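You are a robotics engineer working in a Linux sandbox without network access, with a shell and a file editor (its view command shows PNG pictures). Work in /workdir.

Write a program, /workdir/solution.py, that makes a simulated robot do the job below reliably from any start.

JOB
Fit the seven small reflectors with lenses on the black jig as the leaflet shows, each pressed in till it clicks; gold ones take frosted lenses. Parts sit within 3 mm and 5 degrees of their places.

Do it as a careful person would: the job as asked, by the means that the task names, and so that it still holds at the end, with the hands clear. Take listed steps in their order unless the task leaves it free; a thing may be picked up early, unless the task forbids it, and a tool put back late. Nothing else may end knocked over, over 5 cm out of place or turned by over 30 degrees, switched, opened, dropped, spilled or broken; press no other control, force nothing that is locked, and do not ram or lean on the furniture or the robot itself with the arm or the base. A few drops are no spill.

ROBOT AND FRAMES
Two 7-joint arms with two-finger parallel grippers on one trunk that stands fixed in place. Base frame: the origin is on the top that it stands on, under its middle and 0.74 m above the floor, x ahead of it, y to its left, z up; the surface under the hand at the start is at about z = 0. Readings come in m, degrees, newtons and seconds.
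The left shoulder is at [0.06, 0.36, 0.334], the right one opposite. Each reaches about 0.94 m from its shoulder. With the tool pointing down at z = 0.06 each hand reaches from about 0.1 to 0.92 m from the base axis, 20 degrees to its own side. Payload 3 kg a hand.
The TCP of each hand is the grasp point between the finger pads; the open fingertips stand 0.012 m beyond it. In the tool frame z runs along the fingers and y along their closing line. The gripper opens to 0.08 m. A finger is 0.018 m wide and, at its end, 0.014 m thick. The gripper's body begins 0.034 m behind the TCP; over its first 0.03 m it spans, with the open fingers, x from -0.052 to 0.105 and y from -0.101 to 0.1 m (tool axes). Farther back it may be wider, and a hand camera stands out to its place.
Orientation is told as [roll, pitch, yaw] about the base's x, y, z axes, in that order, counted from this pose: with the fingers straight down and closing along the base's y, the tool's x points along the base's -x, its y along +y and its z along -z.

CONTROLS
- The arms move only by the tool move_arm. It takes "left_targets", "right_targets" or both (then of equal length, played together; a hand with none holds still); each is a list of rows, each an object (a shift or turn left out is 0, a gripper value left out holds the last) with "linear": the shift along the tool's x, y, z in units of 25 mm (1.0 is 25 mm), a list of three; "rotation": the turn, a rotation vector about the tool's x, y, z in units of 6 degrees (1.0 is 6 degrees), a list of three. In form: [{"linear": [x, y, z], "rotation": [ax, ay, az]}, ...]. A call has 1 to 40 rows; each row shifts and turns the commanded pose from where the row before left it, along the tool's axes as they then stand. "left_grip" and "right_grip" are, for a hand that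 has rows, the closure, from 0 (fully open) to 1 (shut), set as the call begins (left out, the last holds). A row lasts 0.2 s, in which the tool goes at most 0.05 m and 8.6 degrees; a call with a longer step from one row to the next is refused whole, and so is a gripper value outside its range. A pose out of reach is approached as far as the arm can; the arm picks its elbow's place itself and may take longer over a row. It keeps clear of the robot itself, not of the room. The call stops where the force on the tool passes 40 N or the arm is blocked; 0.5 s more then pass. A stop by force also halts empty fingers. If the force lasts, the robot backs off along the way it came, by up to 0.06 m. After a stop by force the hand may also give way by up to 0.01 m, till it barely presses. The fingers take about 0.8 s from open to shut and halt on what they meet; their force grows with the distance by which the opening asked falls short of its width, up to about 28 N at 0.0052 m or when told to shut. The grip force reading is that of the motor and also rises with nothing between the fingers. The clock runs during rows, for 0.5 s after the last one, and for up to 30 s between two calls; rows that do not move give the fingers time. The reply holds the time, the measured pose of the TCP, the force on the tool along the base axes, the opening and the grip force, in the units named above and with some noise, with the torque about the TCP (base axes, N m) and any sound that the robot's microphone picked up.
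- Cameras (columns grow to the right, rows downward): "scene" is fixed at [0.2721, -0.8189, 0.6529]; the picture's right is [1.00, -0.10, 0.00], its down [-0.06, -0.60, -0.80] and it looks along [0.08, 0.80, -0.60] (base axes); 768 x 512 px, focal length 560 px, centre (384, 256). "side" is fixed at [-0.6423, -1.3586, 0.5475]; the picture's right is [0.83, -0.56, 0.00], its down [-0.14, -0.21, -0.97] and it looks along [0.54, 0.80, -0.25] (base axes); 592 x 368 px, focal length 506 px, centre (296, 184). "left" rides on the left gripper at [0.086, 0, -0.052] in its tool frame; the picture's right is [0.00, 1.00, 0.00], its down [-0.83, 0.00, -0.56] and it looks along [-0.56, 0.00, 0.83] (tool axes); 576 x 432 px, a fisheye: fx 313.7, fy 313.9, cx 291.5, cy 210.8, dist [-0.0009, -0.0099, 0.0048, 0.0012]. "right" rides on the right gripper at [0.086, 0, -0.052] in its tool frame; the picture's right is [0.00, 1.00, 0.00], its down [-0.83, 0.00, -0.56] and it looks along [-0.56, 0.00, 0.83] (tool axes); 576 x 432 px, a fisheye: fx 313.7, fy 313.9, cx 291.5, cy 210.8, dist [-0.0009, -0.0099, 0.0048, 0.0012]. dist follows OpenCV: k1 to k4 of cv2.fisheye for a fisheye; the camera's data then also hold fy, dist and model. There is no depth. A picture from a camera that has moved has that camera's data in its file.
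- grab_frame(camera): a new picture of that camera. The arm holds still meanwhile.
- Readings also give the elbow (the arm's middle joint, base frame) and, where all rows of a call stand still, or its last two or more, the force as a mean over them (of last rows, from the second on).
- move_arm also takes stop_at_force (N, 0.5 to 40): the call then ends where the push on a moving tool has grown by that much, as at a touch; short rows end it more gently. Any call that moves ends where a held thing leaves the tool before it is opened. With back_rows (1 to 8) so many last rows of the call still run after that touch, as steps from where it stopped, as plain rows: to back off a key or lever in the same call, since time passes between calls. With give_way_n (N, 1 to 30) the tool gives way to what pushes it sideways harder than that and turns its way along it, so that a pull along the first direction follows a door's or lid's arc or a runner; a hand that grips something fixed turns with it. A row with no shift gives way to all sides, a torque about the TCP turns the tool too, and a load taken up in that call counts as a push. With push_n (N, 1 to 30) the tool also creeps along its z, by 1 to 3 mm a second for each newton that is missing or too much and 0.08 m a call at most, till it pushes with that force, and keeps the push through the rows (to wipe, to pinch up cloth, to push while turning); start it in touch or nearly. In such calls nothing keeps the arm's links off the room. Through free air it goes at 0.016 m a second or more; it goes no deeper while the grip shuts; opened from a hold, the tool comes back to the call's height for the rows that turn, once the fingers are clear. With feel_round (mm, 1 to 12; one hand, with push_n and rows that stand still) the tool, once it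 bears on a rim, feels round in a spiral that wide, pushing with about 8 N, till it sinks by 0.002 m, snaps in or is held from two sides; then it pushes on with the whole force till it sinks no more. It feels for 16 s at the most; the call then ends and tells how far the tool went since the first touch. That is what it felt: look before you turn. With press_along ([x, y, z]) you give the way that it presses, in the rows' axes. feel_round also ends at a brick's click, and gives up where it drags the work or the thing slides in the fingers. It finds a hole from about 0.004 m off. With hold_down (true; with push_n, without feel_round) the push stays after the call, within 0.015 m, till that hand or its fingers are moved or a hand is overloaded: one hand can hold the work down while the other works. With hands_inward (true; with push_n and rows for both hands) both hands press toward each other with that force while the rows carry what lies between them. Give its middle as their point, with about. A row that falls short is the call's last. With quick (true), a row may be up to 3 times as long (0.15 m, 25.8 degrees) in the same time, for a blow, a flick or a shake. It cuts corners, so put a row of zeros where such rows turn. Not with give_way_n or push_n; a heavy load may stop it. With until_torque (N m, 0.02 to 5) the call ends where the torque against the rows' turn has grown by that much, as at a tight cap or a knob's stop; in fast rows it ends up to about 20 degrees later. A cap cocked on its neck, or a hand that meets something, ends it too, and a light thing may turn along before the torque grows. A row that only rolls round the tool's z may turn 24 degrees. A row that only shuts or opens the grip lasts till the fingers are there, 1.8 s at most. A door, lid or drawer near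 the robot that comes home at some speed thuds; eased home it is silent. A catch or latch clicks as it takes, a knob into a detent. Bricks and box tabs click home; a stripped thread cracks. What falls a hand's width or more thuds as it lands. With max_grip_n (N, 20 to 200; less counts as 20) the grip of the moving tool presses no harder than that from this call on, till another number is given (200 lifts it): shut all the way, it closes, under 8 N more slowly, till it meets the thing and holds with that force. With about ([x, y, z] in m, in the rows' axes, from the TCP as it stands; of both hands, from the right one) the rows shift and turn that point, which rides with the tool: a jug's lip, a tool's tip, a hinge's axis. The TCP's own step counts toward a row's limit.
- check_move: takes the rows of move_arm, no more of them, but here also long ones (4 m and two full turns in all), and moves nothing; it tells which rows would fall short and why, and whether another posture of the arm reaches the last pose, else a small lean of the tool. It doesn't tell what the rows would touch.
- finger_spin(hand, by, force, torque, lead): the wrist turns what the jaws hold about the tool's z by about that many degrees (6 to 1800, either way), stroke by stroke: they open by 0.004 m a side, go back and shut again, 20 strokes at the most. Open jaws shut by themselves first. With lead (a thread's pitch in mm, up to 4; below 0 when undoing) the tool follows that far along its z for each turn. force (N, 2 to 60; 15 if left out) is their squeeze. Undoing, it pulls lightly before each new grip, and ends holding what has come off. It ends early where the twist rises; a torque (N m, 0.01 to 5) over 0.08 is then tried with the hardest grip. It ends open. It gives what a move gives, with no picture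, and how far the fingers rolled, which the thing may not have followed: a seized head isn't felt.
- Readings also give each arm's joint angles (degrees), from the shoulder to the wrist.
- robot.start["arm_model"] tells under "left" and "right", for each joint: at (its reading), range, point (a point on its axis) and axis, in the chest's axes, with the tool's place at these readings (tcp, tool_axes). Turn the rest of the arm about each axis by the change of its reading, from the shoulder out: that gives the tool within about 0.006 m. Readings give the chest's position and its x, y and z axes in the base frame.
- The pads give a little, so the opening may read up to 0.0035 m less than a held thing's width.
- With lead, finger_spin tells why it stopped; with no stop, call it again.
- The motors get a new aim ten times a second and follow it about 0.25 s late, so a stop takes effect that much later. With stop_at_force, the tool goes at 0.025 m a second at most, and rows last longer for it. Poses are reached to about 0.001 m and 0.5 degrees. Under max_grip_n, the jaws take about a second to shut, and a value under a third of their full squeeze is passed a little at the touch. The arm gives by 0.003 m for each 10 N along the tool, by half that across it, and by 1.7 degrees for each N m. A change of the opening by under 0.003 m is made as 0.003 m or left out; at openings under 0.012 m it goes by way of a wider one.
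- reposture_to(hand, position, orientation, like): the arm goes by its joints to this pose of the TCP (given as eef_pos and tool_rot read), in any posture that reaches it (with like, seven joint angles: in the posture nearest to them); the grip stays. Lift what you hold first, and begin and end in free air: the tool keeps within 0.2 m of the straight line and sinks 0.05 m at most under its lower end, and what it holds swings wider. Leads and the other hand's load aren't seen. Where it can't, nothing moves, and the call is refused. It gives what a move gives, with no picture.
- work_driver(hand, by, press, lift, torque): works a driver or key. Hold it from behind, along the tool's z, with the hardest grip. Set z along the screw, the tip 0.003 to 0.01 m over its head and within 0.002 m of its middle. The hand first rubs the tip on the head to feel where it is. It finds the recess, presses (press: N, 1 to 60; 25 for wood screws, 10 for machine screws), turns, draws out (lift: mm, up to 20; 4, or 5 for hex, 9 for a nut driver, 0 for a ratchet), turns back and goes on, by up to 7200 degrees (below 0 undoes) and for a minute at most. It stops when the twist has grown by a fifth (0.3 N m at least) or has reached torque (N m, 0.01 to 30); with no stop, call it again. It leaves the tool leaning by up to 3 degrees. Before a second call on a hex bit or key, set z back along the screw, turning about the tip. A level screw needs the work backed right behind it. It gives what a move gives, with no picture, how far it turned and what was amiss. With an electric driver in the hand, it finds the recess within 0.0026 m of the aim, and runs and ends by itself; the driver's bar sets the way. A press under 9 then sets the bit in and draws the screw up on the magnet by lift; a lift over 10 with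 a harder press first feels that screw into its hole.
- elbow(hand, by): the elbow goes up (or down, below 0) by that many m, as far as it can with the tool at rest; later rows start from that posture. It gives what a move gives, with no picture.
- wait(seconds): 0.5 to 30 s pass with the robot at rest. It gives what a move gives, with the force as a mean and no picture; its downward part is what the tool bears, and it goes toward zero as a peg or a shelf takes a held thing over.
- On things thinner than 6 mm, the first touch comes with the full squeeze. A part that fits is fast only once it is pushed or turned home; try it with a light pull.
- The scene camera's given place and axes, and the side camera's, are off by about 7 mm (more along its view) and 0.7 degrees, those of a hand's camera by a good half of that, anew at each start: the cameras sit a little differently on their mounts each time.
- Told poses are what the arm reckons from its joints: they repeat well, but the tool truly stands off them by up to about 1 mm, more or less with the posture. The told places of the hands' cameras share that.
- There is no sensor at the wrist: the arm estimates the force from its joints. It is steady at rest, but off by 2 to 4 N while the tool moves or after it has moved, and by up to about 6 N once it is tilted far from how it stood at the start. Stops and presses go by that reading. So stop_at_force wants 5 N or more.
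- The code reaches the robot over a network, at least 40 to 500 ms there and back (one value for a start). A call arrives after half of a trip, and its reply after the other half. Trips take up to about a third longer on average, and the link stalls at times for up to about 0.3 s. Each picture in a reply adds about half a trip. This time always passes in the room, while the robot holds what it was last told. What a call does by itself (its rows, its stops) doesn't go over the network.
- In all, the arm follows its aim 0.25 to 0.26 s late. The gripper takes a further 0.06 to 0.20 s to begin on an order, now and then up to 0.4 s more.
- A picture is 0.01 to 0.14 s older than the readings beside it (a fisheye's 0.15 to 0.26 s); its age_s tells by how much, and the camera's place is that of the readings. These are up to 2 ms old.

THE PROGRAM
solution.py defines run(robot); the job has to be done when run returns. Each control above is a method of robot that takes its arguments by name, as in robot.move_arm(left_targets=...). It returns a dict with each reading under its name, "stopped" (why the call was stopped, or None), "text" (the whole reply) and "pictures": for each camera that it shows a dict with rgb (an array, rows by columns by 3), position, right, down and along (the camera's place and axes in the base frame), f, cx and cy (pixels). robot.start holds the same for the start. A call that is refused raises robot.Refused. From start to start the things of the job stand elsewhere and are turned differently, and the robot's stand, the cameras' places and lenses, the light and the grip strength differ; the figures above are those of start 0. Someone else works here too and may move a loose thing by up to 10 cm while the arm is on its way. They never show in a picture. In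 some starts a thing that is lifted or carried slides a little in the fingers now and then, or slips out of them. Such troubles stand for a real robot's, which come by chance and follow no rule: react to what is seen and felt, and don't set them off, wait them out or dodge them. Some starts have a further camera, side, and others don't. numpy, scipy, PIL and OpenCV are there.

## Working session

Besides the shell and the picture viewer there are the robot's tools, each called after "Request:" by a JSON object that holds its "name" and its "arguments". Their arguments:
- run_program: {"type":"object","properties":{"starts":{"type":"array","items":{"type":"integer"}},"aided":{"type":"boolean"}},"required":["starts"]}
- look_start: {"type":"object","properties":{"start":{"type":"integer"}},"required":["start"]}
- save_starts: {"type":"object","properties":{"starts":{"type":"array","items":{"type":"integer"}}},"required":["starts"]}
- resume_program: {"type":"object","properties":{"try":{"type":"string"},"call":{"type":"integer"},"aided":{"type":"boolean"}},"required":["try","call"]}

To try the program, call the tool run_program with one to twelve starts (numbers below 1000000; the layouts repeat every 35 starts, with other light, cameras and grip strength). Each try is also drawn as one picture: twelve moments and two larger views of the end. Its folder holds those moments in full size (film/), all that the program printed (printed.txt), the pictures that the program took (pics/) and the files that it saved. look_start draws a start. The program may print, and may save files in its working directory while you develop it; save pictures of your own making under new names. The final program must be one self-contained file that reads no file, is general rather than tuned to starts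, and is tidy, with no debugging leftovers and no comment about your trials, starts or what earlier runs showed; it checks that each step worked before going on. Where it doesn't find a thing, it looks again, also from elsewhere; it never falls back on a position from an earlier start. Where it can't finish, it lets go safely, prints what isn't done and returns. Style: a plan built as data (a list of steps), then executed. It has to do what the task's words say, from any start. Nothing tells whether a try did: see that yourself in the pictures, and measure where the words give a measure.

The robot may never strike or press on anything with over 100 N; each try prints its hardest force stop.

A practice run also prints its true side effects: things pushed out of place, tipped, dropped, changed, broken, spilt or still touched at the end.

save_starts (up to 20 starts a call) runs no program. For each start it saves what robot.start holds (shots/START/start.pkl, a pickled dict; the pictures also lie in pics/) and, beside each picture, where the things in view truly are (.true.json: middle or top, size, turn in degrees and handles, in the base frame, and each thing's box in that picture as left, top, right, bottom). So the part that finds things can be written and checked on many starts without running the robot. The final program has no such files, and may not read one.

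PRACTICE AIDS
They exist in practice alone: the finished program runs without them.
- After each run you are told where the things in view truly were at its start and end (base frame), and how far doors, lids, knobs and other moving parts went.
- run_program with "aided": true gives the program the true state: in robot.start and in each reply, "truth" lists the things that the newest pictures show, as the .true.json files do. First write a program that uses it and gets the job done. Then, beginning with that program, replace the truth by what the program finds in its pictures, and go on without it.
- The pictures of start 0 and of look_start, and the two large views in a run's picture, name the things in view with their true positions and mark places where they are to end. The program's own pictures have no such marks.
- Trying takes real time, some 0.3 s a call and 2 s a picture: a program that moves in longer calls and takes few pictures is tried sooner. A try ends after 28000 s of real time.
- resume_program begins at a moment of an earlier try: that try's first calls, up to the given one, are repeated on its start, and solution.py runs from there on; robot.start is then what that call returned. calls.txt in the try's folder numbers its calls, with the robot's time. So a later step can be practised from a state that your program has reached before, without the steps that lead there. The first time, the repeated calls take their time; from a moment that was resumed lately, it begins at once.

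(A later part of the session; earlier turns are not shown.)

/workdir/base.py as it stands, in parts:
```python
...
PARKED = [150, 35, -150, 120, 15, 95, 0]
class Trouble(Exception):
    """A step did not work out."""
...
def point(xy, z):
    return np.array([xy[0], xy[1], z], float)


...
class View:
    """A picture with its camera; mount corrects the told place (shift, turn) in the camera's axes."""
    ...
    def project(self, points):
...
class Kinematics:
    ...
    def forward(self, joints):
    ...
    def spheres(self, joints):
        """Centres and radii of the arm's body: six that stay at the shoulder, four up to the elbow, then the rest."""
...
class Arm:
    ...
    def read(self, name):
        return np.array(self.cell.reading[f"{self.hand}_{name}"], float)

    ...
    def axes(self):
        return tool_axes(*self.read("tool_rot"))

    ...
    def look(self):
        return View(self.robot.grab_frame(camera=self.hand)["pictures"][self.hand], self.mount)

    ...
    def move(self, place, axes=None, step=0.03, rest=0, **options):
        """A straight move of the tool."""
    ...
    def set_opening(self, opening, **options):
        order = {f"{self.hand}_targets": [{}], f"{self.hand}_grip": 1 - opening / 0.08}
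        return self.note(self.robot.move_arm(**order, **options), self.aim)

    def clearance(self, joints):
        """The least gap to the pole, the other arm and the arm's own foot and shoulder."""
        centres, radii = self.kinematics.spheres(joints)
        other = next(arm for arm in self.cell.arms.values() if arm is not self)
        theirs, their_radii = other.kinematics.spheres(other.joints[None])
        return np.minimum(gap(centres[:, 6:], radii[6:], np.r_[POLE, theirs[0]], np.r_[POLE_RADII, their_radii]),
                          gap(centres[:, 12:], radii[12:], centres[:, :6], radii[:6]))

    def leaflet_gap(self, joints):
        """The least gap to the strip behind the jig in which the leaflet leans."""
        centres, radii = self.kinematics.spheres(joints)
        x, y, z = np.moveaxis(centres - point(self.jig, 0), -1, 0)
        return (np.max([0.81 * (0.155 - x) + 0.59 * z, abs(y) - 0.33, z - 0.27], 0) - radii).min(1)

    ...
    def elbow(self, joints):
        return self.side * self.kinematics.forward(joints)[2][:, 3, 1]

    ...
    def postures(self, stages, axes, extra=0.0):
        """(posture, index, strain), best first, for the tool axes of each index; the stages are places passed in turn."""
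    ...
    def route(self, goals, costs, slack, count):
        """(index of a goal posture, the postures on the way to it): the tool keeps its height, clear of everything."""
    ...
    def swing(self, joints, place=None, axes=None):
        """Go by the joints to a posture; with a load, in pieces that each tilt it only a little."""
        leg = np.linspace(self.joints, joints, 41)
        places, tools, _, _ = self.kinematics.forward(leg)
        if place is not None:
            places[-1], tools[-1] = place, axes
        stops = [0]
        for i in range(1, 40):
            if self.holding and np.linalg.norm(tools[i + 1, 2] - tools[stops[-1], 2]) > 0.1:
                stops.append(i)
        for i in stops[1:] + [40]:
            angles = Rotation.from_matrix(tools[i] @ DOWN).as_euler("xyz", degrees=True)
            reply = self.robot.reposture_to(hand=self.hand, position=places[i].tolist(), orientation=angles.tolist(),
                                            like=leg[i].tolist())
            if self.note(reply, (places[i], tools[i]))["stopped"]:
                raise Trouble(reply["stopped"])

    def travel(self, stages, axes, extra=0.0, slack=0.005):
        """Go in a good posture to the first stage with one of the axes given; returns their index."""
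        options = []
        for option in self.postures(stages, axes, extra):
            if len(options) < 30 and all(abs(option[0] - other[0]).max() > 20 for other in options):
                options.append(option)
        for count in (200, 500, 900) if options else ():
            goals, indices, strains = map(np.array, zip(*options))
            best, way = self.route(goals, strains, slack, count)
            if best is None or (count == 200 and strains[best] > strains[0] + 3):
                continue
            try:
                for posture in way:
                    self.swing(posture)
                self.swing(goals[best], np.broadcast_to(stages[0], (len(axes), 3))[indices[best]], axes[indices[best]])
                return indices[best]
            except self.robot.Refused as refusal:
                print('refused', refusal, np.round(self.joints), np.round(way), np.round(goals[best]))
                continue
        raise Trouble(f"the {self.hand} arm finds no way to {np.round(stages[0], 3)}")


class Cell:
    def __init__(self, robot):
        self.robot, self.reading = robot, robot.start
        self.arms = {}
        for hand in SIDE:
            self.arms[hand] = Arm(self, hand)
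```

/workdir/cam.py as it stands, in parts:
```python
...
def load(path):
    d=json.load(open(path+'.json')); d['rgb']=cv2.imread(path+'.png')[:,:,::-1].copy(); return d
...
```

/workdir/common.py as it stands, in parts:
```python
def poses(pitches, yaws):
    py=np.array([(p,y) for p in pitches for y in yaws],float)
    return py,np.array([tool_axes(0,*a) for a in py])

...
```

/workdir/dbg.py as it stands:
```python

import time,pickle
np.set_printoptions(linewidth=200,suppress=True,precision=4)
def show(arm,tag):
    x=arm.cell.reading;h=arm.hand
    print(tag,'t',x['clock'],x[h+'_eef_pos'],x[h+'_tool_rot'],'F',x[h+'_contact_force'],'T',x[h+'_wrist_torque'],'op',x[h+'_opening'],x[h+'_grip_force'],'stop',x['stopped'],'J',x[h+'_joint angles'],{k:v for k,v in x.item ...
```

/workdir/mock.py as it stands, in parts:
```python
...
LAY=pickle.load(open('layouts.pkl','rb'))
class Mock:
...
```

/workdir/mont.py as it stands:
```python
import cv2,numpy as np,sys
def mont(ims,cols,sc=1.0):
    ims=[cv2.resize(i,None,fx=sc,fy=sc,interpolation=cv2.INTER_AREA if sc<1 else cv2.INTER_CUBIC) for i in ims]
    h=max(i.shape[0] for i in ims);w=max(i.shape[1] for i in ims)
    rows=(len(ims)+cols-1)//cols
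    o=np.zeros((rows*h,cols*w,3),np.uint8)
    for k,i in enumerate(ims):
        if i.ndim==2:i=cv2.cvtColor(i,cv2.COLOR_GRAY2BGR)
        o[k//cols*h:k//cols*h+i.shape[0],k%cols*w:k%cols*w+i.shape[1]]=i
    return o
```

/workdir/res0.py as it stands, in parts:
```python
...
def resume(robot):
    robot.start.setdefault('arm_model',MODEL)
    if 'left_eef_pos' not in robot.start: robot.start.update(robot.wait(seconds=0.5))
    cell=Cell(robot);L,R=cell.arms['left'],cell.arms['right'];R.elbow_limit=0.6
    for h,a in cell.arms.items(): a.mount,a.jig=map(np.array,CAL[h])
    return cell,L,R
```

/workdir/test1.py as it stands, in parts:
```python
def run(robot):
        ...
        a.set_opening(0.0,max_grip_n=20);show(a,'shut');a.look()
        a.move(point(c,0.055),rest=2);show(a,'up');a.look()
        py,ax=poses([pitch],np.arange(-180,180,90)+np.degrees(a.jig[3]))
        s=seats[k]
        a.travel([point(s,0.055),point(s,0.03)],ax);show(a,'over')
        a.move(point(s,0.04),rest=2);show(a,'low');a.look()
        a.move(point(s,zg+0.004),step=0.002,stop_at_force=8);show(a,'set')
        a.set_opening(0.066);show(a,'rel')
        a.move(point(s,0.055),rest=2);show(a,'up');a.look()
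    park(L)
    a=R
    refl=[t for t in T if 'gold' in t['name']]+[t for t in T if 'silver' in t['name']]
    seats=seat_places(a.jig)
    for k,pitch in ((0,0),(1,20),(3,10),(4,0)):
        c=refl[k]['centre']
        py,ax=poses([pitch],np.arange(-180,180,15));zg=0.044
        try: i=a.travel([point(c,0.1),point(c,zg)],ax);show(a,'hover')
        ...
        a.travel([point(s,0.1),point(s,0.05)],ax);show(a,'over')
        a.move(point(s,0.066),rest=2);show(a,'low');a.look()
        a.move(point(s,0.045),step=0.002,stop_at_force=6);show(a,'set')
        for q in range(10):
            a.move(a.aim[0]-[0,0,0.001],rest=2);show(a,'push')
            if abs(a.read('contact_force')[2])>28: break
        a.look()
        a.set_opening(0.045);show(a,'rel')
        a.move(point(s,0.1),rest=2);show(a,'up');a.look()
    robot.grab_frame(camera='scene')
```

Request:
{"name": "resume_program", "arguments": {"try": "runs/008_start0", "call": 41}}

```text
start 0: the program crashed; ended at 124 s after 38 calls; force stops 0; side effects: none; picture: runs/011_start0/film.png
truly, at the start (base frame, m): small clear lens middle [0.241, 0.35, 0.008], turned -86.0 degrees; small clear lens middle [0.285, 0.284, 0.008], turned -86.0 degrees; small frosted lens middle [0.323, 0.355, 0.008], turned -86.0 degrees; small frosted lens middle [0.368, 0.289, 0.008], turned -86.0 degrees; small frosted lens middle [0.331, 0.219, 0.008], turned -86.0 degrees; small clear lens middle [0.204, 0.28, 0.008], turned -86.0 degrees; small clear lens middle [0.249, 0.212, 0.008], turned -86.0 degrees; small silver reflector middle [0.389, -0.269, 0.021], turned -99.0 degrees; small silver reflector middle [0.258, -0.318, 0.021], turned -99.0 degrees; small gold reflector middle [0.309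, -0.257, 0.021], turned -99.0 degrees; small gold reflector middle [0.339, -0.331, 0.021], turned -99.0 degrees; small gold reflector middle [0.286, -0.389, 0.021], turned -99.0 degrees; small silver reflector middle [0.42, -0.342, 0.021], turned -99.0 degrees; small silver reflector middle [0.368, -0.402, 0.021], turned -99.0 degrees; lens fitting leaflet middle [0.612, -0.092, 0.133], turned -88.0 degrees; dark green tray middle [0.286, 0.284, 0.006], turned -86.0 degrees
truly, at the end (base frame, m): small clear lens middle [0.241, 0.35, 0.008], turned -86.0 degrees; small clear lens middle [0.285, 0.284, 0.008], turned -86.0 degrees; small frosted lens middle [0.355, 0.059, 0.016], turned -42.0 degrees; small frosted lens middle [0.355, -0.019, 0.016], turned 169.0 degrees; small frosted lens middle [0.331, 0.219, 0.008], turned -86.0 degrees; small clear lens middle [0.249, 0.212, 0.008], turned -86.0 degrees; small silver reflector middle [0.389, -0.269, 0.021], turned -99.0 degrees; small silver reflector middle [0.258, -0.318, 0.021], turned -99.0 degrees; small gold reflector middle [0.309, -0.257, 0.021], turned -99.0 degrees; small gold reflector middle [0.339, -0.331, 0.021], turned -99.0 degrees; small gold reflector middle [0.286, -0.389, 0.021], turned -99.0 degrees; small silver reflector middle [0.42, -0.342, 0.021], turned -99.0 degrees; small silver reflector middle [0.368, -0.402, 0.021], turned -99.0 degrees; dark green tray middle [0.286, 0.284, 0.006], turned -86.0 degrees; lens fitting leaflet middle [0.612, -0.092, 0.133], turned -88.0 degrees; maroon tray middle [0.338, -0.33, 0.006], turned -99.0 degrees
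, 19.1, -9.5, 159.8, 68.5, 3.5, -24.7] {}
up t 111.9 [0.3682, 0.2887, 0.0551] [-0.2, 0.1, 15.0] F [0.0, -0.1, -0.1] T [0.05, 0.16, -0.02] op 0.0532 16.6 stop None J [54.5, 8.9, -30.5, 166.8, 40.6, 7.3, -1.1] {}
over t 114.3 [0.3532, -0.0203, 0.0544] [-0.2, -0.1, -90.0] F [0.0, 1.1, -0.2] T [-0.02, 0.14, 0.12] op 0.0532 16.9 stop None J [44.3, 21.3, 6.9, 140.1, -7.2, 18.9, -32.6] {}
low t 115.6 [0.3544, -0.0203, 0.0397] [-0.1, 0.1, -90.1] F [0.2, 0.1, 0.6] T [0.04, -0.13, 0.22] op 0.0532 16.2 stop None J [44.9, 23.9, 6.0, 139.3, -8.2, 17.2, -31.9] {}
set t 118.7 [0.3541, -0.0207, 0.0254] [-0.1, 0.1, -90.1] F [-0.4, -0.6, 0.6] T [0.22, 0.01, 0.13] op 0.0532 16.9 stop stopped in row 10 (left hand): the force on the tool changed by as much as was asked; the commanded pose now lies on the row's line, as far along as the tool got J [45.4, 26.3, 5.4, 138.6, -8.9, 15.6, -31.3] {'stopped in row 10 (left hand)': "the force on the tool changed by as much as was asked; the commanded pose now lies on the row's line, as far along as the tool got"}
rel t 119.7 [0.3541, -0.0207, 0.0254] [-0.1, 0.1, -90.1] F [-0.5, -0.7, 0.3] T [0.24, 0.0, 0.16] op 0.0662 0.1 stop None J [45.4, 26.3, 5.4, 138.6, -8.9, 15.6, -31.3] {}
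up t 121.0 [0.3539, -0.0197, 0.0551] [-0.1, 0.1, -90.1] F [0.0, 0.0, -0.7] T [0.15, 0.08, -0.01] op 0.0662 0.1 stop None J [44.0, 21.3, 7.0, 140.0, -7.7, 19.1, -32.2] {}
refused it found no way there; nothing moved [ 71.   7. -14. 161.  -4.  17. -31.] [[  74.    7.  -17.  161.   -3.   17.  -32.]
 [  86.   17.  -78.  164. -124.  -14.   13.]] [  71.   27.  -74.  167. -119.  -20.   57.]
refused it found no way there; nothing moved [ 71.   7. -14. 161.  -4.  17. -31.] [[  86.    7.  -88.  170. -123.    2.   38.]] [  71.   27.  -74.  167. -119.  -20.   57.]
refused it found no way there; nothing moved [ 71.   7. -14. 161.  -4.  17. -31.] [[  91.    7.  -55.  167. -110.   -4.  -14.]] [  71.   27.  -74.  167. -119.  -20.   57.]
Traceback (most recent call last):
  File "solution.py", line 501, in run
    i=a.travel([point(c,0.055),point(c,zg)],ax);show(a,'hover')
  File "solution.py", line 434, in travel
    raise Trouble(f"the {self.hand} arm finds no way to {np.round(stages[0], 3)}")
<run_path>.Trouble: the left arm finds no way to [0.241 0.35  0.055]
```

```bash
cd /workdir && cut -c1-250 runs/011_start0/printed.txt | head -14; cat > test2.py <<'EOF'

def run(robot):
    cell,L,R=resume(robot);a=L;log=[]
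    rng=np.random.default_rng(1)
    for z in (0.15,0.09,0.06):
        pool=[]
        for _ in range(12):
            p=np.array([rng.uniform(0.25,0.42),rng.uniform(0.05,0.38),z])
            op=a.postures([p],poses([0,10],np.arange(-180,180,30))[1])
            pool+=[op[i][0] for i in rng.integers(0,max(1,len(op)//2),6)] if op else []
        pool=np.array(pool);n=0
        for _ in range(3000):
            g=pool[rng.integers(len(pool))];j=a.joints;leg=np.linspace(j,g,25)
            tcp,tool,_,_=a.kinematics.forward(leg)
            if tcp[:,2].min()<min(z,tcp[0,2])-0.012 or a.clearance(leg).min()<0.005 or a.elbow(leg).max()>0.39 or a.leaflet_gap(leg).min()<0.02 or abs(g-j).max()<30 or abs(tool[:,2,2]).min()<0.9: continue
            t=robot.wait(seconds=0.5)['clock']
            try: a.swing(g);res=a.cell.reading['clock']-t
            except robot.Refused as e: res=-1
            except Trouble as e: res=-2;print(e)
            log.append((j,g,res,a.joints));n+=1
            if n>=35: break
    pickle.dump(log,open('legs.pkl','wb'))
    print([round(l[2],1) for l in log])
EOF
cat base.py dbg.py common.py res0.py test2.py > solution.py
```

```text
hover t 83.0 [0.3224, 0.3549, 0.0551] [-0.2, 0.1, -135.1] F [-0.3, 0.2, 0.7] T [0.06, -0.03, 0.06] op 0.08 0.1 stop None J [29.7, 19.0, -40.0, 153.0, -135.0, -17.0, -7.5] {}
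open t 84.0 [0.3226, 0.3549, 0.0552] [-0.2, 0.1, -135.0] F [-0.3, 0.3, 0.7] T [0.09, -0.05, 0.08] op 0.068 0.0 stop None J [29.8, 19.1, -40.1, 153.0, -135.0, -17.0, -7.4] {}
down t 86.0 [0.3227, 0.3543, 0.0174] [-0.2, 0.1, -135.0] F [-0.4, 0.2, 0.1] T [0.04, -0.02, 0.05] op 0.068 0.1 stop None J [7.2, 22.4, -19.7, 153.5, -126.0, -8.9, -19.8] {}
shut t 87.4 [0.3227, 0.3543, 0.0175] [-0.1, 0.1, -135.0] F [-0.4, 0.3, 0.5] T [0.05, 0.02, 0.07] op 0.054 18.0 stop None J [7.2, 22.4, -19.7, 153.5, -126.0, -8.9, -19.8] {}
up t 89.0 [0.3229, 0.355, 0.0547] [-0.2, 0.1, -135.0] F [-1.0, -1.1, 0.7] T [0.09, -0.1, 0.23] op 0.054 18.3 stop None J [31.2, 19.4, -41.8, 153.3, -133.0, -17.3, -9.6] {}
over t 96.0 [0.354, 0.0598, 0.0551] [0.2, -0.1, -90.0] F [0.2, 1.6, -0.9] T [-0.12, 0.2, -0.03] op 0.054 17.7 stop None J [37.6, 15.5, 6.4, 151.3, -7.8, 13.2, -38.7] {}
low t 97.2 [0.3537, 0.0595, 0.0399] [-0.1, 0.1, -90.1] F [0.8, 0.2, 0.5] T [0.08, 0.1, 0.06] op 0.054 19.0 stop None J [38.2, 18.5, 5.6, 150.5, -8.8, 11.4, -38.1] {}
set t 100.1 [0.3547, 0.0594, 0.0255] [-0.1, 0.1, -90.1] F [-0.6, 0.5, 0.3] T [-0.17, -0.06, 0.14] op 0.054 18.4 stop stopped in row 10 (left hand): the force on the tool changed by as much as was asked; the commanded pose now lies on the row's line, 
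rel t 101.1 [0.3547, 0.0594, 0.0254] [-0.1, 0.1, -90.1] F [-0.6, 0.4, 0.4] T [-0.15, -0.08, 0.14] op 0.066 0.1 stop None J [40.9, 21.3, 3.2, 149.6, -6.9, 9.3, -39.4] {}
up t 102.3 [0.3531, 0.0605, 0.0552] [-0.1, 0.1, -90.1] F [0.7, -0.4, 0.4] T [0.27, 0.06, -0.01] op 0.066 0.0 stop None J [39.3, 15.4, 5.1, 151.4, -5.7, 13.5, -40.3] {}
hover t 104.8 [0.3674, 0.2891, 0.0549] [-0.3, 0.1, 15.1] F [0.6, 0.1, 0.6] T [0.16, 0.04, 0.2] op 0.066 0.1 stop None J [55.3, 8.9, -31.1, 166.8, 42.0, 7.3, -2.1] {}
open t 106.1 [0.3675, 0.2889, 0.0547] [-0.2, 0.1, 14.9] F [0.5, -0.1, 0.5] T [0.17, 0.01, 0.16] op 0.0688 0.0 stop None J [55.4, 9.0, -31.1, 166.8, 41.8, 7.3, -2.0] {}
down t 108.1 [0.368, 0.2895, 0.0173] [-0.2, 0.1, 14.9] F [-0.2, 0.4, 0.1] T [0.08, 0.0, 0.13] op 0.0688 0.0 stop None J [37.8, 19.1, -9.4, 159.8, 68.6, 3.5, -24.7] {}
shut t 110.2 [0.3679, 0.2895, 0.0173] [-0.2, 0.1, 14.9] F [-0.1, 0.4, 0.2] T [0.12, 0.01, 0.15] op 0.0532 16.7 stop None J [37.8, 19.1, -9.5, 159.8, 68.5, 3.5, -24.7] {}
```

Request:
{"name": "resume_program", "arguments": {"try": "runs/008_start0", "call": 38}}

```text
start 0: the program ran to its end; ended at 532 s after 210 calls; force stops 0; side effects: none; picture: runs/012_start0/film.png
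truly, at the start (base frame, m): small clear lens middle [0.241, 0.35, 0.008], turned -86.0 degrees; small clear lens middle [0.285, 0.284, 0.008], turned -86.0 degrees; small frosted lens middle [0.323, 0.355, 0.008], turned -86.0 degrees; small frosted lens middle [0.368, 0.289, 0.008], turned -86.0 degrees; small frosted lens middle [0.331, 0.219, 0.008], turned -86.0 degrees; small clear lens middle [0.204, 0.28, 0.008], turned -86.0 degrees; small clear lens middle [0.249, 0.212, 0.008], turned -86.0 degrees; small silver reflector middle [0.389, -0.269, 0.021], turned -99.0 degrees; small silver reflector middle [0.258, -0.318, 0.021], turned -99.0 degrees; small gold reflector middle [0.309, -0.257, 0.021], turned -99.0 degrees; small gold reflector middle [0.339, -0.331, 0.021], turned -99.0 degrees; small gold reflector middle [0.286, -0.389, 0.021], turned -99.0 degrees; small silver reflector middle [0.42, -0.342, 0.021], turned -99.0 degrees; small silver reflector middle [0.368, -0.402, 0.021], turned -99.0 degrees; lens fitting leaflet middle [0.612, -0.092, 0.133], turned -88.0 degrees; dark green tray middle [0.286, 0.284, 0.006], turned -86.0 degrees
truly, at the end (base frame, m): small clear lens middle [0.241, 0.35, 0.008], turned -86.0 degrees; small clear lens middle [0.285, 0.284, 0.008], turned -86.0 degrees; small frosted lens middle [0.323, 0.355, 0.008], turned -86.0 degrees; small frosted lens middle [0.368, 0.289, 0.008], turned -86.0 degrees; small frosted lens middle [0.331, 0.219, 0.008], turned -86.0 degrees; small clear lens middle [0.204, 0.28, 0.008], turned -86.0 degrees; small clear lens middle [0.249, 0.212, 0.008], turned -86.0 degrees; small silver reflector middle [0.389, -0.269, 0.021], turned -99.0 degrees; small silver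 reflector middle [0.258, -0.318, 0.021], turned -99.0 degrees; small gold reflector middle [0.309, -0.257, 0.021], turned -99.0 degrees; small gold reflector middle [0.339, -0.331, 0.021], turned -99.0 degrees; small gold reflector middle [0.286, -0.389, 0.021], turned -99.0 degrees; small silver reflector middle [0.42, -0.342, 0.021], turned -99.0 degrees; small silver reflector middle [0.368, -0.402, 0.021], turned -99.0 degrees; dark green tray middle [0.286, 0.284, 0.006], turned -86.0 degrees; lens fitting leaflet middle [0.612, -0.092, 0.133], turned -88.0 degrees
[5.9, 5.6, 4.0, 2.1, 2.2, 1.9, 1.8, 4.3, 3.0, 2.8, 2.1, 1.9, 2.7, 3.4, 3.2, 2.9, 1.5, 3.2, 2.3, 1.5, 2.2, 2.0, 2.0, 3.7, 2.1, 1.9, 3.0, 3.6, 2.7, 2.5, 3.0, 3.2, 2.3, 2.1, 5.1, 3.1, 2.5, 2.0, 4.0, 4.4, 1.6, 3.8, 4.4, 3.3, 4.2, 1.8, 2.5, 2.4, 2.7, 4.8, 2.8, 3.3, 3.3, 2.1, 4.4, 3.5, 2.5, -1, 2.0, -1, 2.1, 2.4, 1.7, 1.9, 2.7, 2.7, 4.5, 2.6, 1.7, 2.0, 3.4, 3.0, 5.1, 3.7, 2.6, 4.2, 3.0, 2.5, 3.5, 3.7, 3.9, 4.0, 1.5, 2.9, 5.2, 7.5, 3.8, 3.3, 4.7, 2.5, 1.8, 5.0, 3.0, 3.3, 7.4, 6.2, 3.5, 5.6, 3.6, 3.5, 6.3, 3.7, 4.7, 4.7, 3.7]
```

```bash
cd /workdir && cat > t6.py <<'EOF'
from mock import *
r=Mock(0);c=Cell(r);a=c.arms['left'];a.jig=LAY[0]['jig'];c.arms['right'].swing(PARKED);k=a.kinematics
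log=pickle.load(open('runs/012_start0/legs.pkl','rb'))
log+=[(np.array(x,float),np.array(y,float),res,np.array(y)) for x,y,res in (([31,19,-42,153,-133,-17,-10],[42,9,-42,167,-62,-5,-24],-1),([31,19,-42,153,-133,-17,-10],[14,3,-9,169,-55,5,-32],-1),([18,13,-19,158,-115,-13,-23],[19,17,21,150,-25,15,-27],-1),([32,19,-43,154,-131,-17,-12],[25,18,-11,152,-78,-1,-20],-1),([71,7,-14,161,-4,17,-31],[86,17,-78,164,-124,-14,13],-1),([71,7,-14,161,-4,17,-31],[86,7,-88,170,-123,2,38],-1),([71,7,-14,161,-4,17,-31],[91,7,-55,167,-110,-4,-14],-1))]
for j,g,res,got in log[35:]:
    leg=np.linspace(j,g,25);p,t,_,_=k.forward(leg);d=abs(g-j)
    print(f'{res:5.1f}',j.round().astype(int),g.round().astype(int),'maxd',int(d.max()),d.argmax()+1,'t/d %.1f'%(100*(res-0.8)/d.max()),'z %.3f'%p[:,2].min(),'tilt %d'%np.degrees(np.arccos(-t[:,2,2])).max(),'cl %.3f'%a.clearance(leg).min(),'miss',int(abs(got-g).max()))
EOF
python3 t6.py
```

```text
  3.1 [ 144   28 -112  163   46   37  -99] [112  12 -60 154  26  33  -3] maxd 95 7 t/d 2.4 z 0.088 tilt 10 cl 0.078 miss 3
  2.5 [108  11 -58 154  24  32  -2] [ 47   5 -15 155  -7  29 -21] maxd 61 1 t/d 2.8 z 0.083 tilt 11 cl 0.134 miss 0
  2.0 [ 47   5 -14 155  -7  29 -22] [ 91  11 -48 155  25  19 -39] maxd 44 1 t/d 2.7 z 0.084 tilt 10 cl 0.135 miss 3
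  4.0 [ 88  10 -44 155  22  19 -37] [ 29   3  18 160 155  -9  41] maxd 133 5 t/d 2.4 z 0.089 tilt 17 cl 0.101 miss 0
  4.4 [ 29   3  17 159 156  -9  40] [ 46   7  -7 156   3  17  36] maxd 153 5 t/d 2.3 z 0.090 tilt 17 cl 0.102 miss 0
  1.6 [ 45   7  -6 156   3  18  36] [ 77   6 -29 156  22  28  28] maxd 31 1 t/d 2.5 z 0.089 tilt 9 cl 0.147 miss 4
  3.8 [ 72   5 -24 156  21  28  28] [-28   2  85 166 124  -8  82] maxd 109 3 t/d 2.7 z 0.088 tilt 16 cl 0.040 miss 4
  4.4 [-24   2  80 166 126  -8  79] [ 34   0 -15 163 -26  22 -46] maxd 152 5 t/d 2.4 z 0.090 tilt 14 cl 0.038 miss 47
  3.3 [-14   0  33 164 -27  22 -45] [  43    9  -21  155 -133  -18 -113] maxd 106 5 t/d 2.4 z 0.090 tilt 15 cl 0.105 miss 1
  4.2 [  42   10  -20  155 -134  -18 -111] [ 73   7 -40 154  10  31  -6] maxd 144 5 t/d 2.4 z 0.090 tilt 18 cl 0.128 miss 4
  1.8 [ 68   6 -35 154   8  31  -5] [ 34   0 -15 163 -26  22 -46] maxd 41 7 t/d 2.4 z 0.088 tilt 10 cl 0.124 miss 8
  2.5 [ 42   0 -23 164 -26  21 -46] [ 89   7 -40 155  25  29  25] maxd 71 7 t/d 2.4 z 0.088 tilt 9 cl 0.115 miss 5
  2.4 [ 84   6 -36 156  23  28  27] [114   8 -60 160  25  17  90] maxd 62 7 t/d 2.6 z 0.087 tilt 9 cl 0.101 miss 3
  2.7 [110   8 -58 160  22  17  92] [ 46   7  -7 156   3  17  36] maxd 64 1 t/d 2.9 z 0.085 tilt 0 cl 0.102 miss 0/workdir/t6.py:7: RuntimeWarning: invalid value encountered in arccos
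  print(f'{res:5.1f}',j.round().astype(int),g.round().astype(int),'maxd',int(d.max()),d.argmax()+1,'t/d %.1f'%(100*(res-0.8)/d.max()),'z %.3f'%p[:,2].min(),'tilt %d'%np.degrees(np.arccos(-t[:,2,2])).max(),'cl %.3f'%a.clearance(leg).min(),'miss',int(abs(got-g).max()))
Traceback (most recent call last):
  File "/workdir/t6.py", line 7, in <module>
    print(f'{res:5.1f}',j.round().astype(int),g.round().astype(int),'maxd',int(d.max()),d.argmax()+1,'t/d %.1f'%(100*(res-0.8)/d.max()),'z %.3f'%p[:,2].min(),'tilt %d'%np.degrees(np.arccos(-t[:,2,2])).max(),'cl %.3f'%a.clearance(leg).min(),'miss',int(abs(got-g).max()))
                                                                                                                                                              ~~~~~~~~~^~~~~~~~~~~~~~~~~~~~~~~~~~~~~~~~~~~~~~~
ValueError: cannot convert float NaN to integer
```

```bash
cd /workdir && sed -i 's/np.arccos(-t\[:,2,2\])/np.arccos(np.clip(-t[:,2,2],-1,1))/; s/log\[35:\]/log[55:]/' t6.py && python3 t6.py | cut -c1-140
```

```text
  3.5 [  19    7   -4  159 -139  -15 -115] [ 78   0 -59 164 -26  22 -47] maxd 113 5 t/d 2.4 z 0.089 tilt 16 cl 0.085 miss 28
  2.5 [ 49   0 -30 164 -26  22 -46] [ 89   7 -40 155  25  29  25] maxd 71 7 t/d 2.4 z 0.089 tilt 9 cl 0.108 miss 5
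 -1.0 [ 83   6 -35 155  23  28  27] [ 74  18 -83 164 -98 -20 -87] maxd 121 5 t/d -1.5 z 0.087 tilt 17 cl 0.054 miss 121
  2.0 [ 83   6 -35 155  23  28  27] [ 63   8 -28 152  -1  30 -24] maxd 50 7 t/d 2.4 z 0.090 tilt 10 cl 0.143 miss 0
 -1.0 [ 63   8 -27 152  -1  30 -24] [ 74  18 -83 164 -98 -20 -87] maxd 96 5 t/d -1.9 z 0.082 tilt 18 cl 0.054 miss 96
  2.1 [ 63   8 -27 152  -1  30 -24] [112  12 -60 154  26  33  -3] maxd 48 1 t/d 2.7 z 0.085 tilt 10 cl 0.132 miss 4
  2.4 [108  11 -57 154  23  32  -1] [ 86  10 -44 155  21  19 -67] maxd 66 7 t/d 2.4 z 0.089 tilt 10 cl 0.133 miss 0
  1.7 [ 86  10 -43 155  20  19 -66] [ 99  24 -66 148  37  39 -29] maxd 36 7 t/d 2.4 z 0.080 tilt 10 cl 0.136 miss 2
  1.9 [ 97  22 -64 148  34  37 -27] [135  35 -93 168  64  47 -20] maxd 38 1 t/d 2.9 z 0.080 tilt 12 cl 0.030 miss 0
  2.7 [135  35 -93 168  64  46 -20] [ 143   42  -87  170   67   40 -101] maxd 81 7 t/d 2.3 z 0.089 tilt 10 cl 0.015 miss 2
  2.7 [ 144   40  -88  170   66   38 -100] [ 119   39  -82  160   73   40 -180] maxd 79 7 t/d 2.4 z 0.089 tilt 9 cl 0.015 miss 3
  4.5 [ 118   35  -82  160   71   38 -179] [135  35 -93 168  64  47 -20] maxd 158 7 t/d 2.3 z 0.090 tilt 10 cl 0.030 miss 0
  2.6 [135  35 -93 168  64  47 -20] [102   5 -80 162  -3  25 -34] maxd 67 5 t/d 2.7 z 0.079 tilt 17 cl 0.030 miss 3
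  1.7 [100   4 -77 162  -6  26 -32] [ 90  11 -47 155  24  19  -9] maxd 30 3 t/d 2.9 z 0.090 tilt 10 cl 0.085 miss 2
  2.0 [ 87  10 -44 155  21  19  -7] [ 45   6 -12 157 -26  20 -62] maxd 55 7 t/d 2.2 z 0.086 tilt 10 cl 0.137 miss 2
  3.4 [ 43   5 -10 157 -27  21 -62] [  29   11  -43  164 -136  -11  -57] maxd 109 5 t/d 2.4 z 0.058 tilt 15 cl 0.078 miss 3
  3.0 [  30   11  -46  165 -133  -11  -61] [ 27   6  10 165 -45  16 -38] maxd 88 5 t/d 2.5 z 0.053 tilt 9 cl 0.076 miss 4
  5.1 [ 32   6   6 165 -44  15 -39] [  8   2   8 171 136   3  30] maxd 179 5 t/d 2.4 z 0.060 tilt 10 cl 0.054 miss 1
  3.7 [  7   2   9 171 135   3  31] [ 54  11 -15 158  16  11  24] maxd 119 5 t/d 2.4 z 0.060 tilt 10 cl 0.060 miss 1
  2.6 [ 54  12 -15 158  14  11  25] [ 13   4   4 169  90   6  48] maxd 75 5 t/d 2.4 z 0.059 tilt 10 cl 0.055 miss 1
  4.2 [ 15   4   2 169  89   7  49] [ 49  12   1 156  -1  12 -99] maxd 147 7 t/d 2.3 z 0.060 tilt 10 cl 0.054 miss 0
  3.0 [ 48  12   1 156  -2  12 -99] [ 75  16 -25 151  25  16  -3] maxd 95 7 t/d 2.3 z 0.056 tilt 0 cl 0.158 miss 0
  2.5 [ 76  16 -25 151  26  16  -3] [ 65  13 -12 155  13  12  71] maxd 73 7 t/d 2.3 z 0.059 tilt 0 cl 0.137 miss 0
  3.5 [ 65  13 -12 155  12  12  71] [ 71  13 -29 157  30  13 -47] maxd 117 7 t/d 2.3 z 0.059 tilt 0 cl 0.137 miss 3
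  3.7 [ 67  13 -26 157  26  13 -44] [-37   6  45 166 145  -1  13] maxd 118 5 t/d 2.5 z 0.054 tilt 12 cl 0.056 miss 4
  3.9 [-35   5  44 167 142   0  17] [ 65  13 -12 155  13  12  71] maxd 129 5 t/d 2.4 z 0.059 tilt 12 cl 0.058 miss 2
  4.0 [ 62  13 -10 156  11  12  72] [114  13 -51 162   8  15 -65] maxd 137 7 t/d 2.3 z 0.054 tilt 10 cl 0.096 miss 3
  1.5 [111  12 -50 162   4  15 -62] [105  12 -40 162  41  11 -95] maxd 36 5 t/d 1.9 z 0.060 tilt 9 cl 0.089 miss 5
  2.9 [100  10 -36 163  37  11 -92] [ 27   6  10 165 -45  16 -38] maxd 81 5 t/d 2.6 z 0.054 tilt 9 cl 0.093 miss 0
  5.2 [ 27   6  11 165 -45  15 -38] [-37   6  45 166 145  -1  13] maxd 189 5 t/d 2.3 z 0.060 tilt 12 cl 0.056 miss 6
  7.5 [-34   5  43 167 140   0  19] [  -6   10   -3  158 -144   -3  -44] maxd 283 5 t/d 2.4 z 0.060 tilt 13 cl 0.055 miss 3
  3.8 [  -7   10   -2  158 -141   -3  -48] [ 47  15  -1 147 -15  26 -30] maxd 125 5 t/d 2.4 z 0.060 tilt 17 cl 0.117 miss 1
  3.3 [ 45  15   1 147 -17  26 -29] [ 13   4   4 169  90   6  48] maxd 106 5 t/d 2.3 z 0.060 tilt 11 cl 0.055 miss 5
  4.7 [ 19   4  -2 169  89   7  49] [ 14   4  15 169 -76  10 -45] maxd 165 5 t/d 2.4 z 0.060 tilt 10 cl 0.054 miss 2
  2.5 [ 16   4  13 169 -76  10 -45] [ 76  14 -36 155   2  20 -52] maxd 78 5 t/d 2.2 z 0.051 tilt 11 cl 0.077 miss 3
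  1.8 [ 73  14 -33 155   0  20 -50] [105  12 -40 162  41  11 -95] maxd 44 7 t/d 2.2 z 0.060 tilt 9 cl 0.089 miss 4
  5.0 [101  11 -37 163  37  11 -92] [  24   13  -38  161 -141  -12    8] maxd 177 5 t/d 2.4 z 0.058 tilt 11 cl 0.060 miss 3
  3.0 [  25   12  -40  161 -138  -12    4] [ 27   6  10 165 -45  16 -38] maxd 92 5 t/d 2.4 z 0.055 tilt 10 cl 0.059 miss 1
  3.3 [ 29   6   9 165 -45  15 -38] [  35    6  -42  165 -150   -1   -7] maxd 104 5 t/d 2.4 z 0.057 tilt 13 cl 0.055 miss 3
  7.4 [  32    6  -41  166 -148   -1  -11] [-27  11  43 164 136 -11  29] maxd 284 5 t/d 2.3 z 0.060 tilt 13 cl 0.058 miss 5
  6.2 [-29  11  46 165 132 -11  34] [ 12   6  15 166 -96   6 -57] maxd 228 5 t/d 2.4 z 0.060 tilt 10 cl 0.057 miss 2
  3.5 [ 14   6  13 166 -95   6 -58] [  71   13  -17  155   18   13 -173] maxd 115 7 t/d 2.3 z 0.059 tilt 9 cl 0.092 miss 1
  5.6 [  71   13  -17  155   16   13 -172] [  8   2   8 171 136   3  30] maxd 201 7 t/d 2.4 z 0.059 tilt 11 cl 0.059 miss 11
  3.6 [ 19   2  -3 171 136   3  30] [ 54  11 -15 158  16  11  24] maxd 120 5 t/d 2.3 z 0.060 tilt 10 cl 0.046 miss 0
  3.5 [ 55  12 -16 158  16  12  23] [  87   12  -57  164 -100   -5  -48] maxd 116 5 t/d 2.3 z 0.060 tilt 12 cl 0.069 miss 2
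  6.3 [ 90  13 -60 164 -97  -6 -51] [-27  11  43 164 136 -11  29] maxd 233 5 t/d 2.4 z 0.058 tilt 12 cl 0.064 miss 3
  3.7 [-28  11  45 164 134 -11  32] [ 30   8  23 161  15  18  38] maxd 118 5 t/d 2.4 z 0.056 tilt 12 cl 0.065 miss 2
  4.7 [ 27   8  26 161  14  18  38] [  35    6  -42  165 -150   -1   -7] maxd 164 5 t/d 2.4 z 0.058 tilt 12 cl 0.055 miss 4
  4.7 [  34    6  -43  166 -147   -1  -11] [  71   13  -17  155   18   13 -173] maxd 165 5 t/d 2.4 z 0.060 tilt 13 cl 0.056 miss 0
  3.7 [  71   13  -17  155   17   13 -172] [ 76  14 -36 155   2  20 -52] maxd 120 7 t/d 2.4 z 0.058 tilt 10 cl 0.145 miss 2
 -1.0 [  31   19  -42  153 -133  -17  -10] [ 42   9 -42 167 -62  -5 -24] maxd 71 5 t/d -2.5 z 0.057 tilt 9 cl 0.076 miss 0
 -1.0 [  31   19  -42  153 -133  -17  -10] [ 14   3  -9 169 -55   5 -32] maxd 78 5 t/d -2.3 z 0.056 tilt 8 cl 0.086 miss 0
 -1.0 [  18   13  -19  158 -115  -13  -23] [ 19  17  21 150 -25  15 -27] maxd 90 5 t/d -2.0 z 0.057 tilt 11 cl 0.120 miss 0
 -1.0 [  32   19  -43  154 -131  -17  -12] [ 25  18 -11 152 -78  -1 -20] maxd 53 5 t/d -3.4 z 0.043 tilt 10 cl 0.116 miss 0
 -1.0 [ 71   7 -14 161  -4  17 -31] [  86   17  -78  164 -124  -14   13] maxd 120 5 t/d -1.5 z 0.059 tilt 13 cl 0.061 miss 0
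 -1.0 [ 71   7 -14 161  -4  17 -31] [  86    7  -88  170 -123    2   38] maxd 119 5 t/d -1.5 z 0.064 tilt 16 cl 0.032 miss 0
 -1.0 [ 71   7 -14 161  -4  17 -31] [  91    7  -55  167 -110   -4  -14] maxd 106 5 t/d -1.7 z 0.065 tilt 11 cl 0.053 miss 0
```

```bash
cd /workdir && python3 - <<'EOF'
s=open('base.py').read()
s=s.replace("if self.holding and np.linalg","if self.read(\"opening\") < 0.079 and np.linalg")
s=s.replace("with a load, in pieces that each tilt it only a little","unless the jaws are wide open, in pieces that each tilt the tool only a little")
a=s.index('    def travel(self');b=s.index('class Cell')
s=s[:a]+'''    def travel(self, stages, axes, extra=0.0, slack=0.005):
        """Go in a good posture to the first stage with one of the axes given; returns their index."""
        options = []
        for option in self.postures(stages, axes, extra):
            if len(options) < 30 and all(abs(option[0] - other[0]).max() > 20 for other in options):
                options.append(option)
        if not options:
            raise Trouble(f"the {self.hand} arm cannot reach {np.round(stages[0], 3)}")
        goals, indices, strains = map(np.array, zip(*options))
        for count in (200, 500, 500, 900, 900):
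            best, way = self.route(goals, strains, slack, count)
            if best is None or (count == 200 and strains[best] > strains[0] + 3):
                continue
            try:
                for posture in way:
                    self.swing(posture)
                self.swing(goals[best], np.broadcast_to(stages[0], (len(axes), 3))[indices[best]], axes[indices[best]])
                return indices[best]
            except self.robot.Refused as refusal:
                print('refused', refusal, np.round(self.joints), np.round(way), np.round(goals[best]))
                strains[best] += 2
        raise Trouble(f"the {self.hand} arm finds no way to {np.round(stages[0], 3)}")


'''+s[b:]
open('base.py','w').write(s)
s=open('test1.py').read()
s=s.replace("a.move(point(s,0.055),rest=2);show(a,'up');a.look()","a.move(point(s,0.055),rest=2);show(a,'up');a.look();a.set_opening(0.08)")
s=s.replace("a.move(point(s,0.1),rest=2);show(a,'up');a.look()","a.move(point(s,0.1),rest=2);show(a,'up');a.look();a.set_opening(0.08)")
open('test1.py','w').write(s)
EOF
cat base.py dbg.py common.py res0.py test1.py > solution.py
```

```text
(no output)
```

Request:
{"name": "resume_program", "arguments": {"try": "runs/008_start0", "call": 41}}

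```text
start 0: the program crashed; ended at 131 s after 41 calls; force stops 0; side effects: none; picture: runs/013_start0/film.png
truly, at the start (base frame, m): small clear lens middle [0.241, 0.35, 0.008], turned -86.0 degrees; small clear lens middle [0.285, 0.284, 0.008], turned -86.0 degrees; small frosted lens middle [0.323, 0.355, 0.008], turned -86.0 degrees; small frosted lens middle [0.368, 0.289, 0.008], turned -86.0 degrees; small frosted lens middle [0.331, 0.219, 0.008], turned -86.0 degrees; small clear lens middle [0.204, 0.28, 0.008], turned -86.0 degrees; small clear lens middle [0.249, 0.212, 0.008], turned -86.0 degrees; small silver reflector middle [0.389, -0.269, 0.021], turned -99.0 degrees; small silver reflector middle [0.258, -0.318, 0.021], turned -99.0 degrees; small gold reflector middle [0.309, -0.257, 0.021], turned -99.0 degrees; small gold reflector middle [0.339, -0.331, 0.021], turned -99.0 degrees; small gold reflector middle [0.286, -0.389, 0.021], turned -99.0 degrees; small silver reflector middle [0.42, -0.342, 0.021], turned -99.0 degrees; small silver reflector middle [0.368, -0.402, 0.021], turned -99.0 degrees; lens fitting leaflet middle [0.612, -0.092, 0.133], turned -88.0 degrees; dark green tray middle [0.286, 0.284, 0.006], turned -86.0 degrees
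truly, at the end (base frame, m): small clear lens middle [0.241, 0.35, 0.008], turned -86.0 degrees; small clear lens middle [0.285, 0.284, 0.008], turned -86.0 degrees; small frosted lens middle [0.355, 0.06, 0.016], turned -41.0 degrees; small frosted lens middle [0.355, -0.019, 0.016], turned 169.0 degrees; small frosted lens middle [0.331, 0.219, 0.008], turned -86.0 degrees; small clear lens middle [0.204, 0.28, 0.008], turned -86.0 degrees; small clear lens middle [0.249, 0.212, 0.008], turned -86.0 degrees; small silver reflector middle [0.389, -0.269, 0.021], turned -99.0 degrees; small silver reflector middle [0.258, -0.318, 0.021], turned -99.0 degrees; small gold reflector middle [0.309, -0.257, 0.021], turned -99.0 degrees; small gold reflector middle [0.339, -0.331, 0.021], turned -99.0 degrees; small gold reflector middle [0.286, -0.389, 0.021], turned -99.0 degrees; small silver reflector middle [0.42, -0.342, 0.021], turned -99.0 degrees; small silver reflector middle [0.368, -0.402, 0.021], turned -99.0 degrees; dark green tray middle [0.286, 0.284, 0.006], turned -86.0 degrees
, 15.0] F [-0.9, 0.6, -0.6] T [0.05, -0.1, -0.04] op 0.0532 16.4 stop None J [54.1, 8.8, -30.2, 166.9, 40.4, 7.1, -0.9] {}
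over t 116.8 [0.3544, -0.0203, 0.0544] [0.1, -0.1, -90.2] F [1.1, 0.8, 0.6] T [-0.01, 0.22, -0.01] op 0.0532 17.0 stop None J [45.0, 21.4, 6.1, 140.1, -7.2, 18.7, -32.7] {}
low t 118.0 [0.3536, -0.0203, 0.0398] [0.1, -0.1, -90.1] F [0.8, 0.3, -0.3] T [0.12, 0.06, 0.21] op 0.0532 16.6 stop None J [45.5, 23.8, 5.5, 139.5, -7.9, 16.8, -32.0] {}
set t 121.1 [0.3545, -0.0202, 0.0251] [0.1, -0.1, -90.1] F [0.6, 0.5, 0.2] T [-0.01, 0.1, 0.16] op 0.0532 16.5 stop stopped in row 10 (left hand): the force on the tool changed by as much as was asked; the commanded pose now lies on the row's line, as far along as the tool got J [45.9, 26.3, 4.9, 138.8, -8.5, 15.1, -31.6] {'stopped in row 10 (left hand)': "the force on the tool changed by as much as was asked; the commanded pose now lies on the row's line, as far along as the tool got"}
rel t 122.1 [0.3545, -0.0201, 0.025] [0.1, -0.1, -90.1] F [0.5, 0.4, 0.0] T [0.0, 0.09, 0.18] op 0.0662 0.1 stop None J [45.9, 26.3, 4.9, 138.8, -8.6, 15.0, -31.6] {}
up t 123.3 [0.353, -0.0202, 0.0551] [0.1, -0.1, -90.1] F [1.2, 0.9, -0.2] T [-0.02, 0.1, -0.14] op 0.0662 0.1 stop None J [44.7, 21.2, 6.5, 140.2, -7.5, 18.7, -32.3] {}
refused it found no way there; nothing moved [ 71.   7. -14. 161.  -4.  17. -31.] [[  74.    8.  -17.  161.   -3.   17.  -32.]
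 [  86.   17.  -78.  164. -124.  -14.   13.]] [  71.   27.  -74.  167. -119.  -20.   57.]
refused it found no way there; nothing moved [ 69.  -3. -30. 173.  -5.  16. -57.] [[ 72.  -3. -33. 173.  -5.  16. -57.]] [   6.   13.   28.  168.  121.  -15. -163.]
Traceback (most recent call last):
  File "solution.py", line 503, in run
    i=a.travel([point(c,0.055),point(c,zg)],ax);show(a,'hover')
  File "solution.py", line 431, in travel
    self.swing(goals[best], np.broadcast_to(stages[0], (len(axes), 3))[indices[best]], axes[indices[best]])
    ~~~~~~~~~~^^^^^^^^^^^^^^^^^^^^^^^^^^^^^^^^^^^^^^^^^^^^^^^^^^^^^^^^^^^^^^^^^^^^^^^^^^^^^^^^^^^^^^^^^^^^^
  File "solution.py", line 413, in swing
    raise Trouble(reply["stopped"])
<run_path>.Trouble: stopped (left hand): the arm was blocked (arm near the robot's body); the commanded pose is now the measured one
```

```bash
cd /workdir && tail -8 runs/013_start0/calls.txt; ls runs/013_start0/film; grep -n "hover" runs/013_start0/printed.txt | cut -c1-250
```

```text
73 121.1 s move_arm
74 122.1 s move_arm
75 123.3 s move_arm
76 123.4 s grab_frame
77 124.7 s move_arm
78 126.5 s reposture_to
79 128.2 s reposture_to
80 130.9 s reposture_to
00_76s.png
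01_83s.png
02_89s.png
03_89s.png
04_96s.png
05_101s.png
06_107s.png
07_114s.png
08_121s.png
09_121s.png
10_128s.png
11_131s.png
1:hover t 83.0 [0.3224, 0.3549, 0.0551] [-0.2, 0.1, -135.1] F [-0.3, 0.2, 0.7] T [0.06, -0.03, 0.06] op 0.08 0.1 stop None J [29.7, 19.0, -40.0, 153.0, -135.0, -17.0, -7.5] {}
11:hover t 107.4 [0.3682, 0.2894, 0.0552] [-0.3, 0.0, 15.1] F [0.3, -0.4, -0.6] T [0.16, 0.01, 0.11] op 0.08 0.1 stop None J [54.9, 8.8, -30.9, 166.8, 41.4, 7.2, -1.7] {}
30:    i=a.travel([point(c,0.055),point(c,zg)],ax);show(a,'hover')
```

View /workdir/runs/013_start0/film.png

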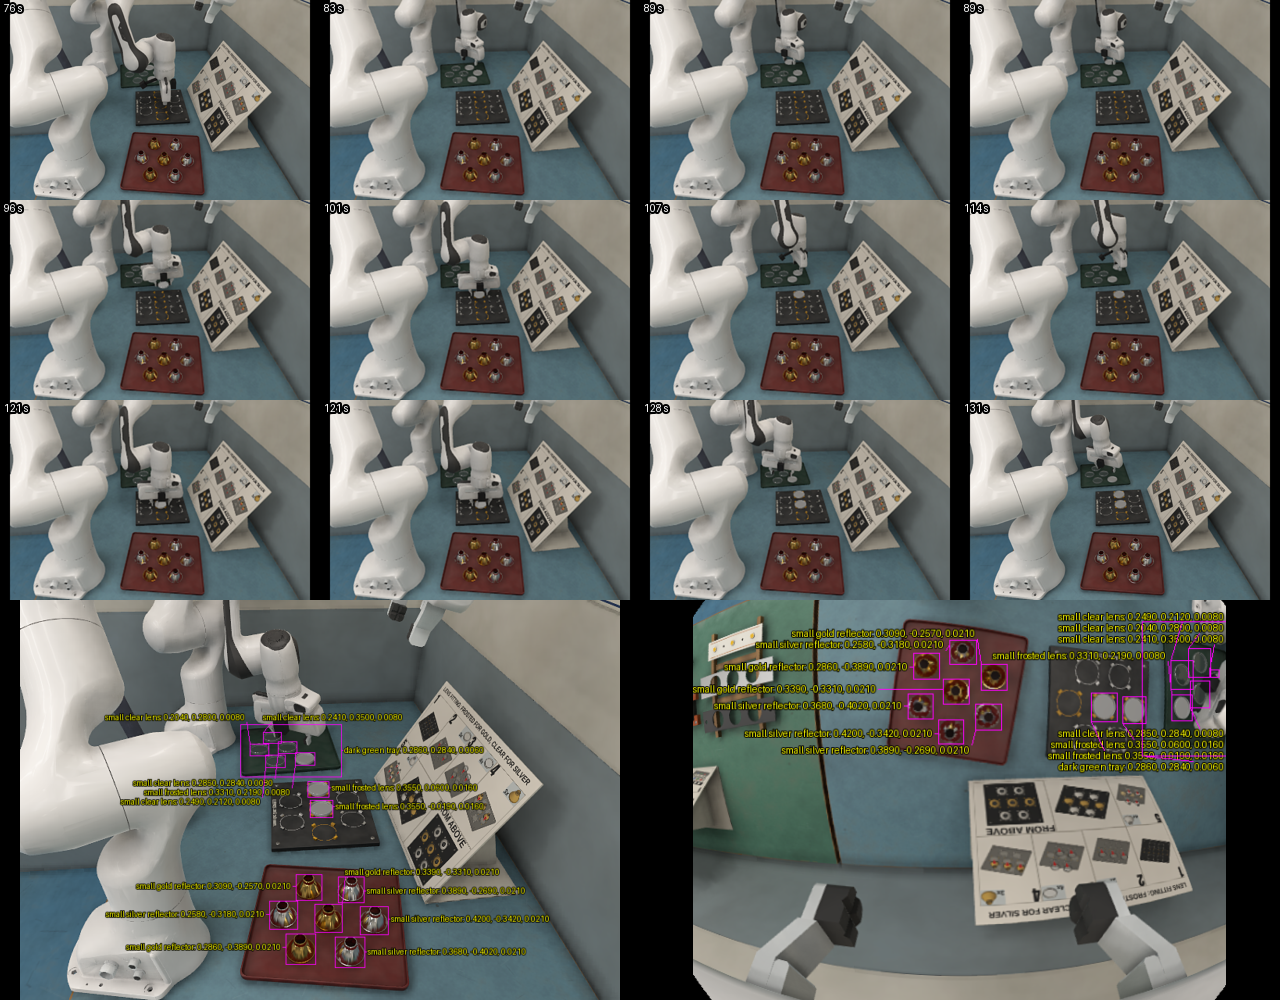

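```bash
cd /workdir && cat > t6.py <<'EOF'
from mock import *
from mont import mont
r=Mock(0);k=r.k['left'];v=View(r.start['pictures']['scene']);ims=[]
for f,j in (('01_83s',[29.7,19,-40,153,-135,-17,-7.5]),('06_107s',[54.9,8.8,-30.9,166.8,41.4,7.2,-1.7]),('04_96s',[37.6,15.5,6.4,151.3,-7.8,13.2,-38.7]),('10_128s',[69,-3,-30,173,-5,16,-57])):
    im=cv2.imread(f'runs/013_start0/film/{f}.png');print(im.shape);im=cv2.resize(im,(1536,1024),interpolation=cv2.INTER_CUBIC)
    C,R=k.spheres(np.array([j],float))
    for n,(c,rr) in enumerate(zip(C[0],R)):
        p=v.project(c)*2;d=(c-v.origin)@v.axes[:,2];cv2.circle(im,tuple(p.astype(int)),int(2*rr*v.focal[0]/d),(0,0,255) if n==14 else (0,255,0),1)
    ims.append(im[:480,320:920])
cv2.imwrite('v/a.png',mont(ims,2))
EOF
python3 t6.py
```

```text
(400, 640, 3)
(400, 640, 3)
(400, 640, 3)
(400, 640, 3)
```

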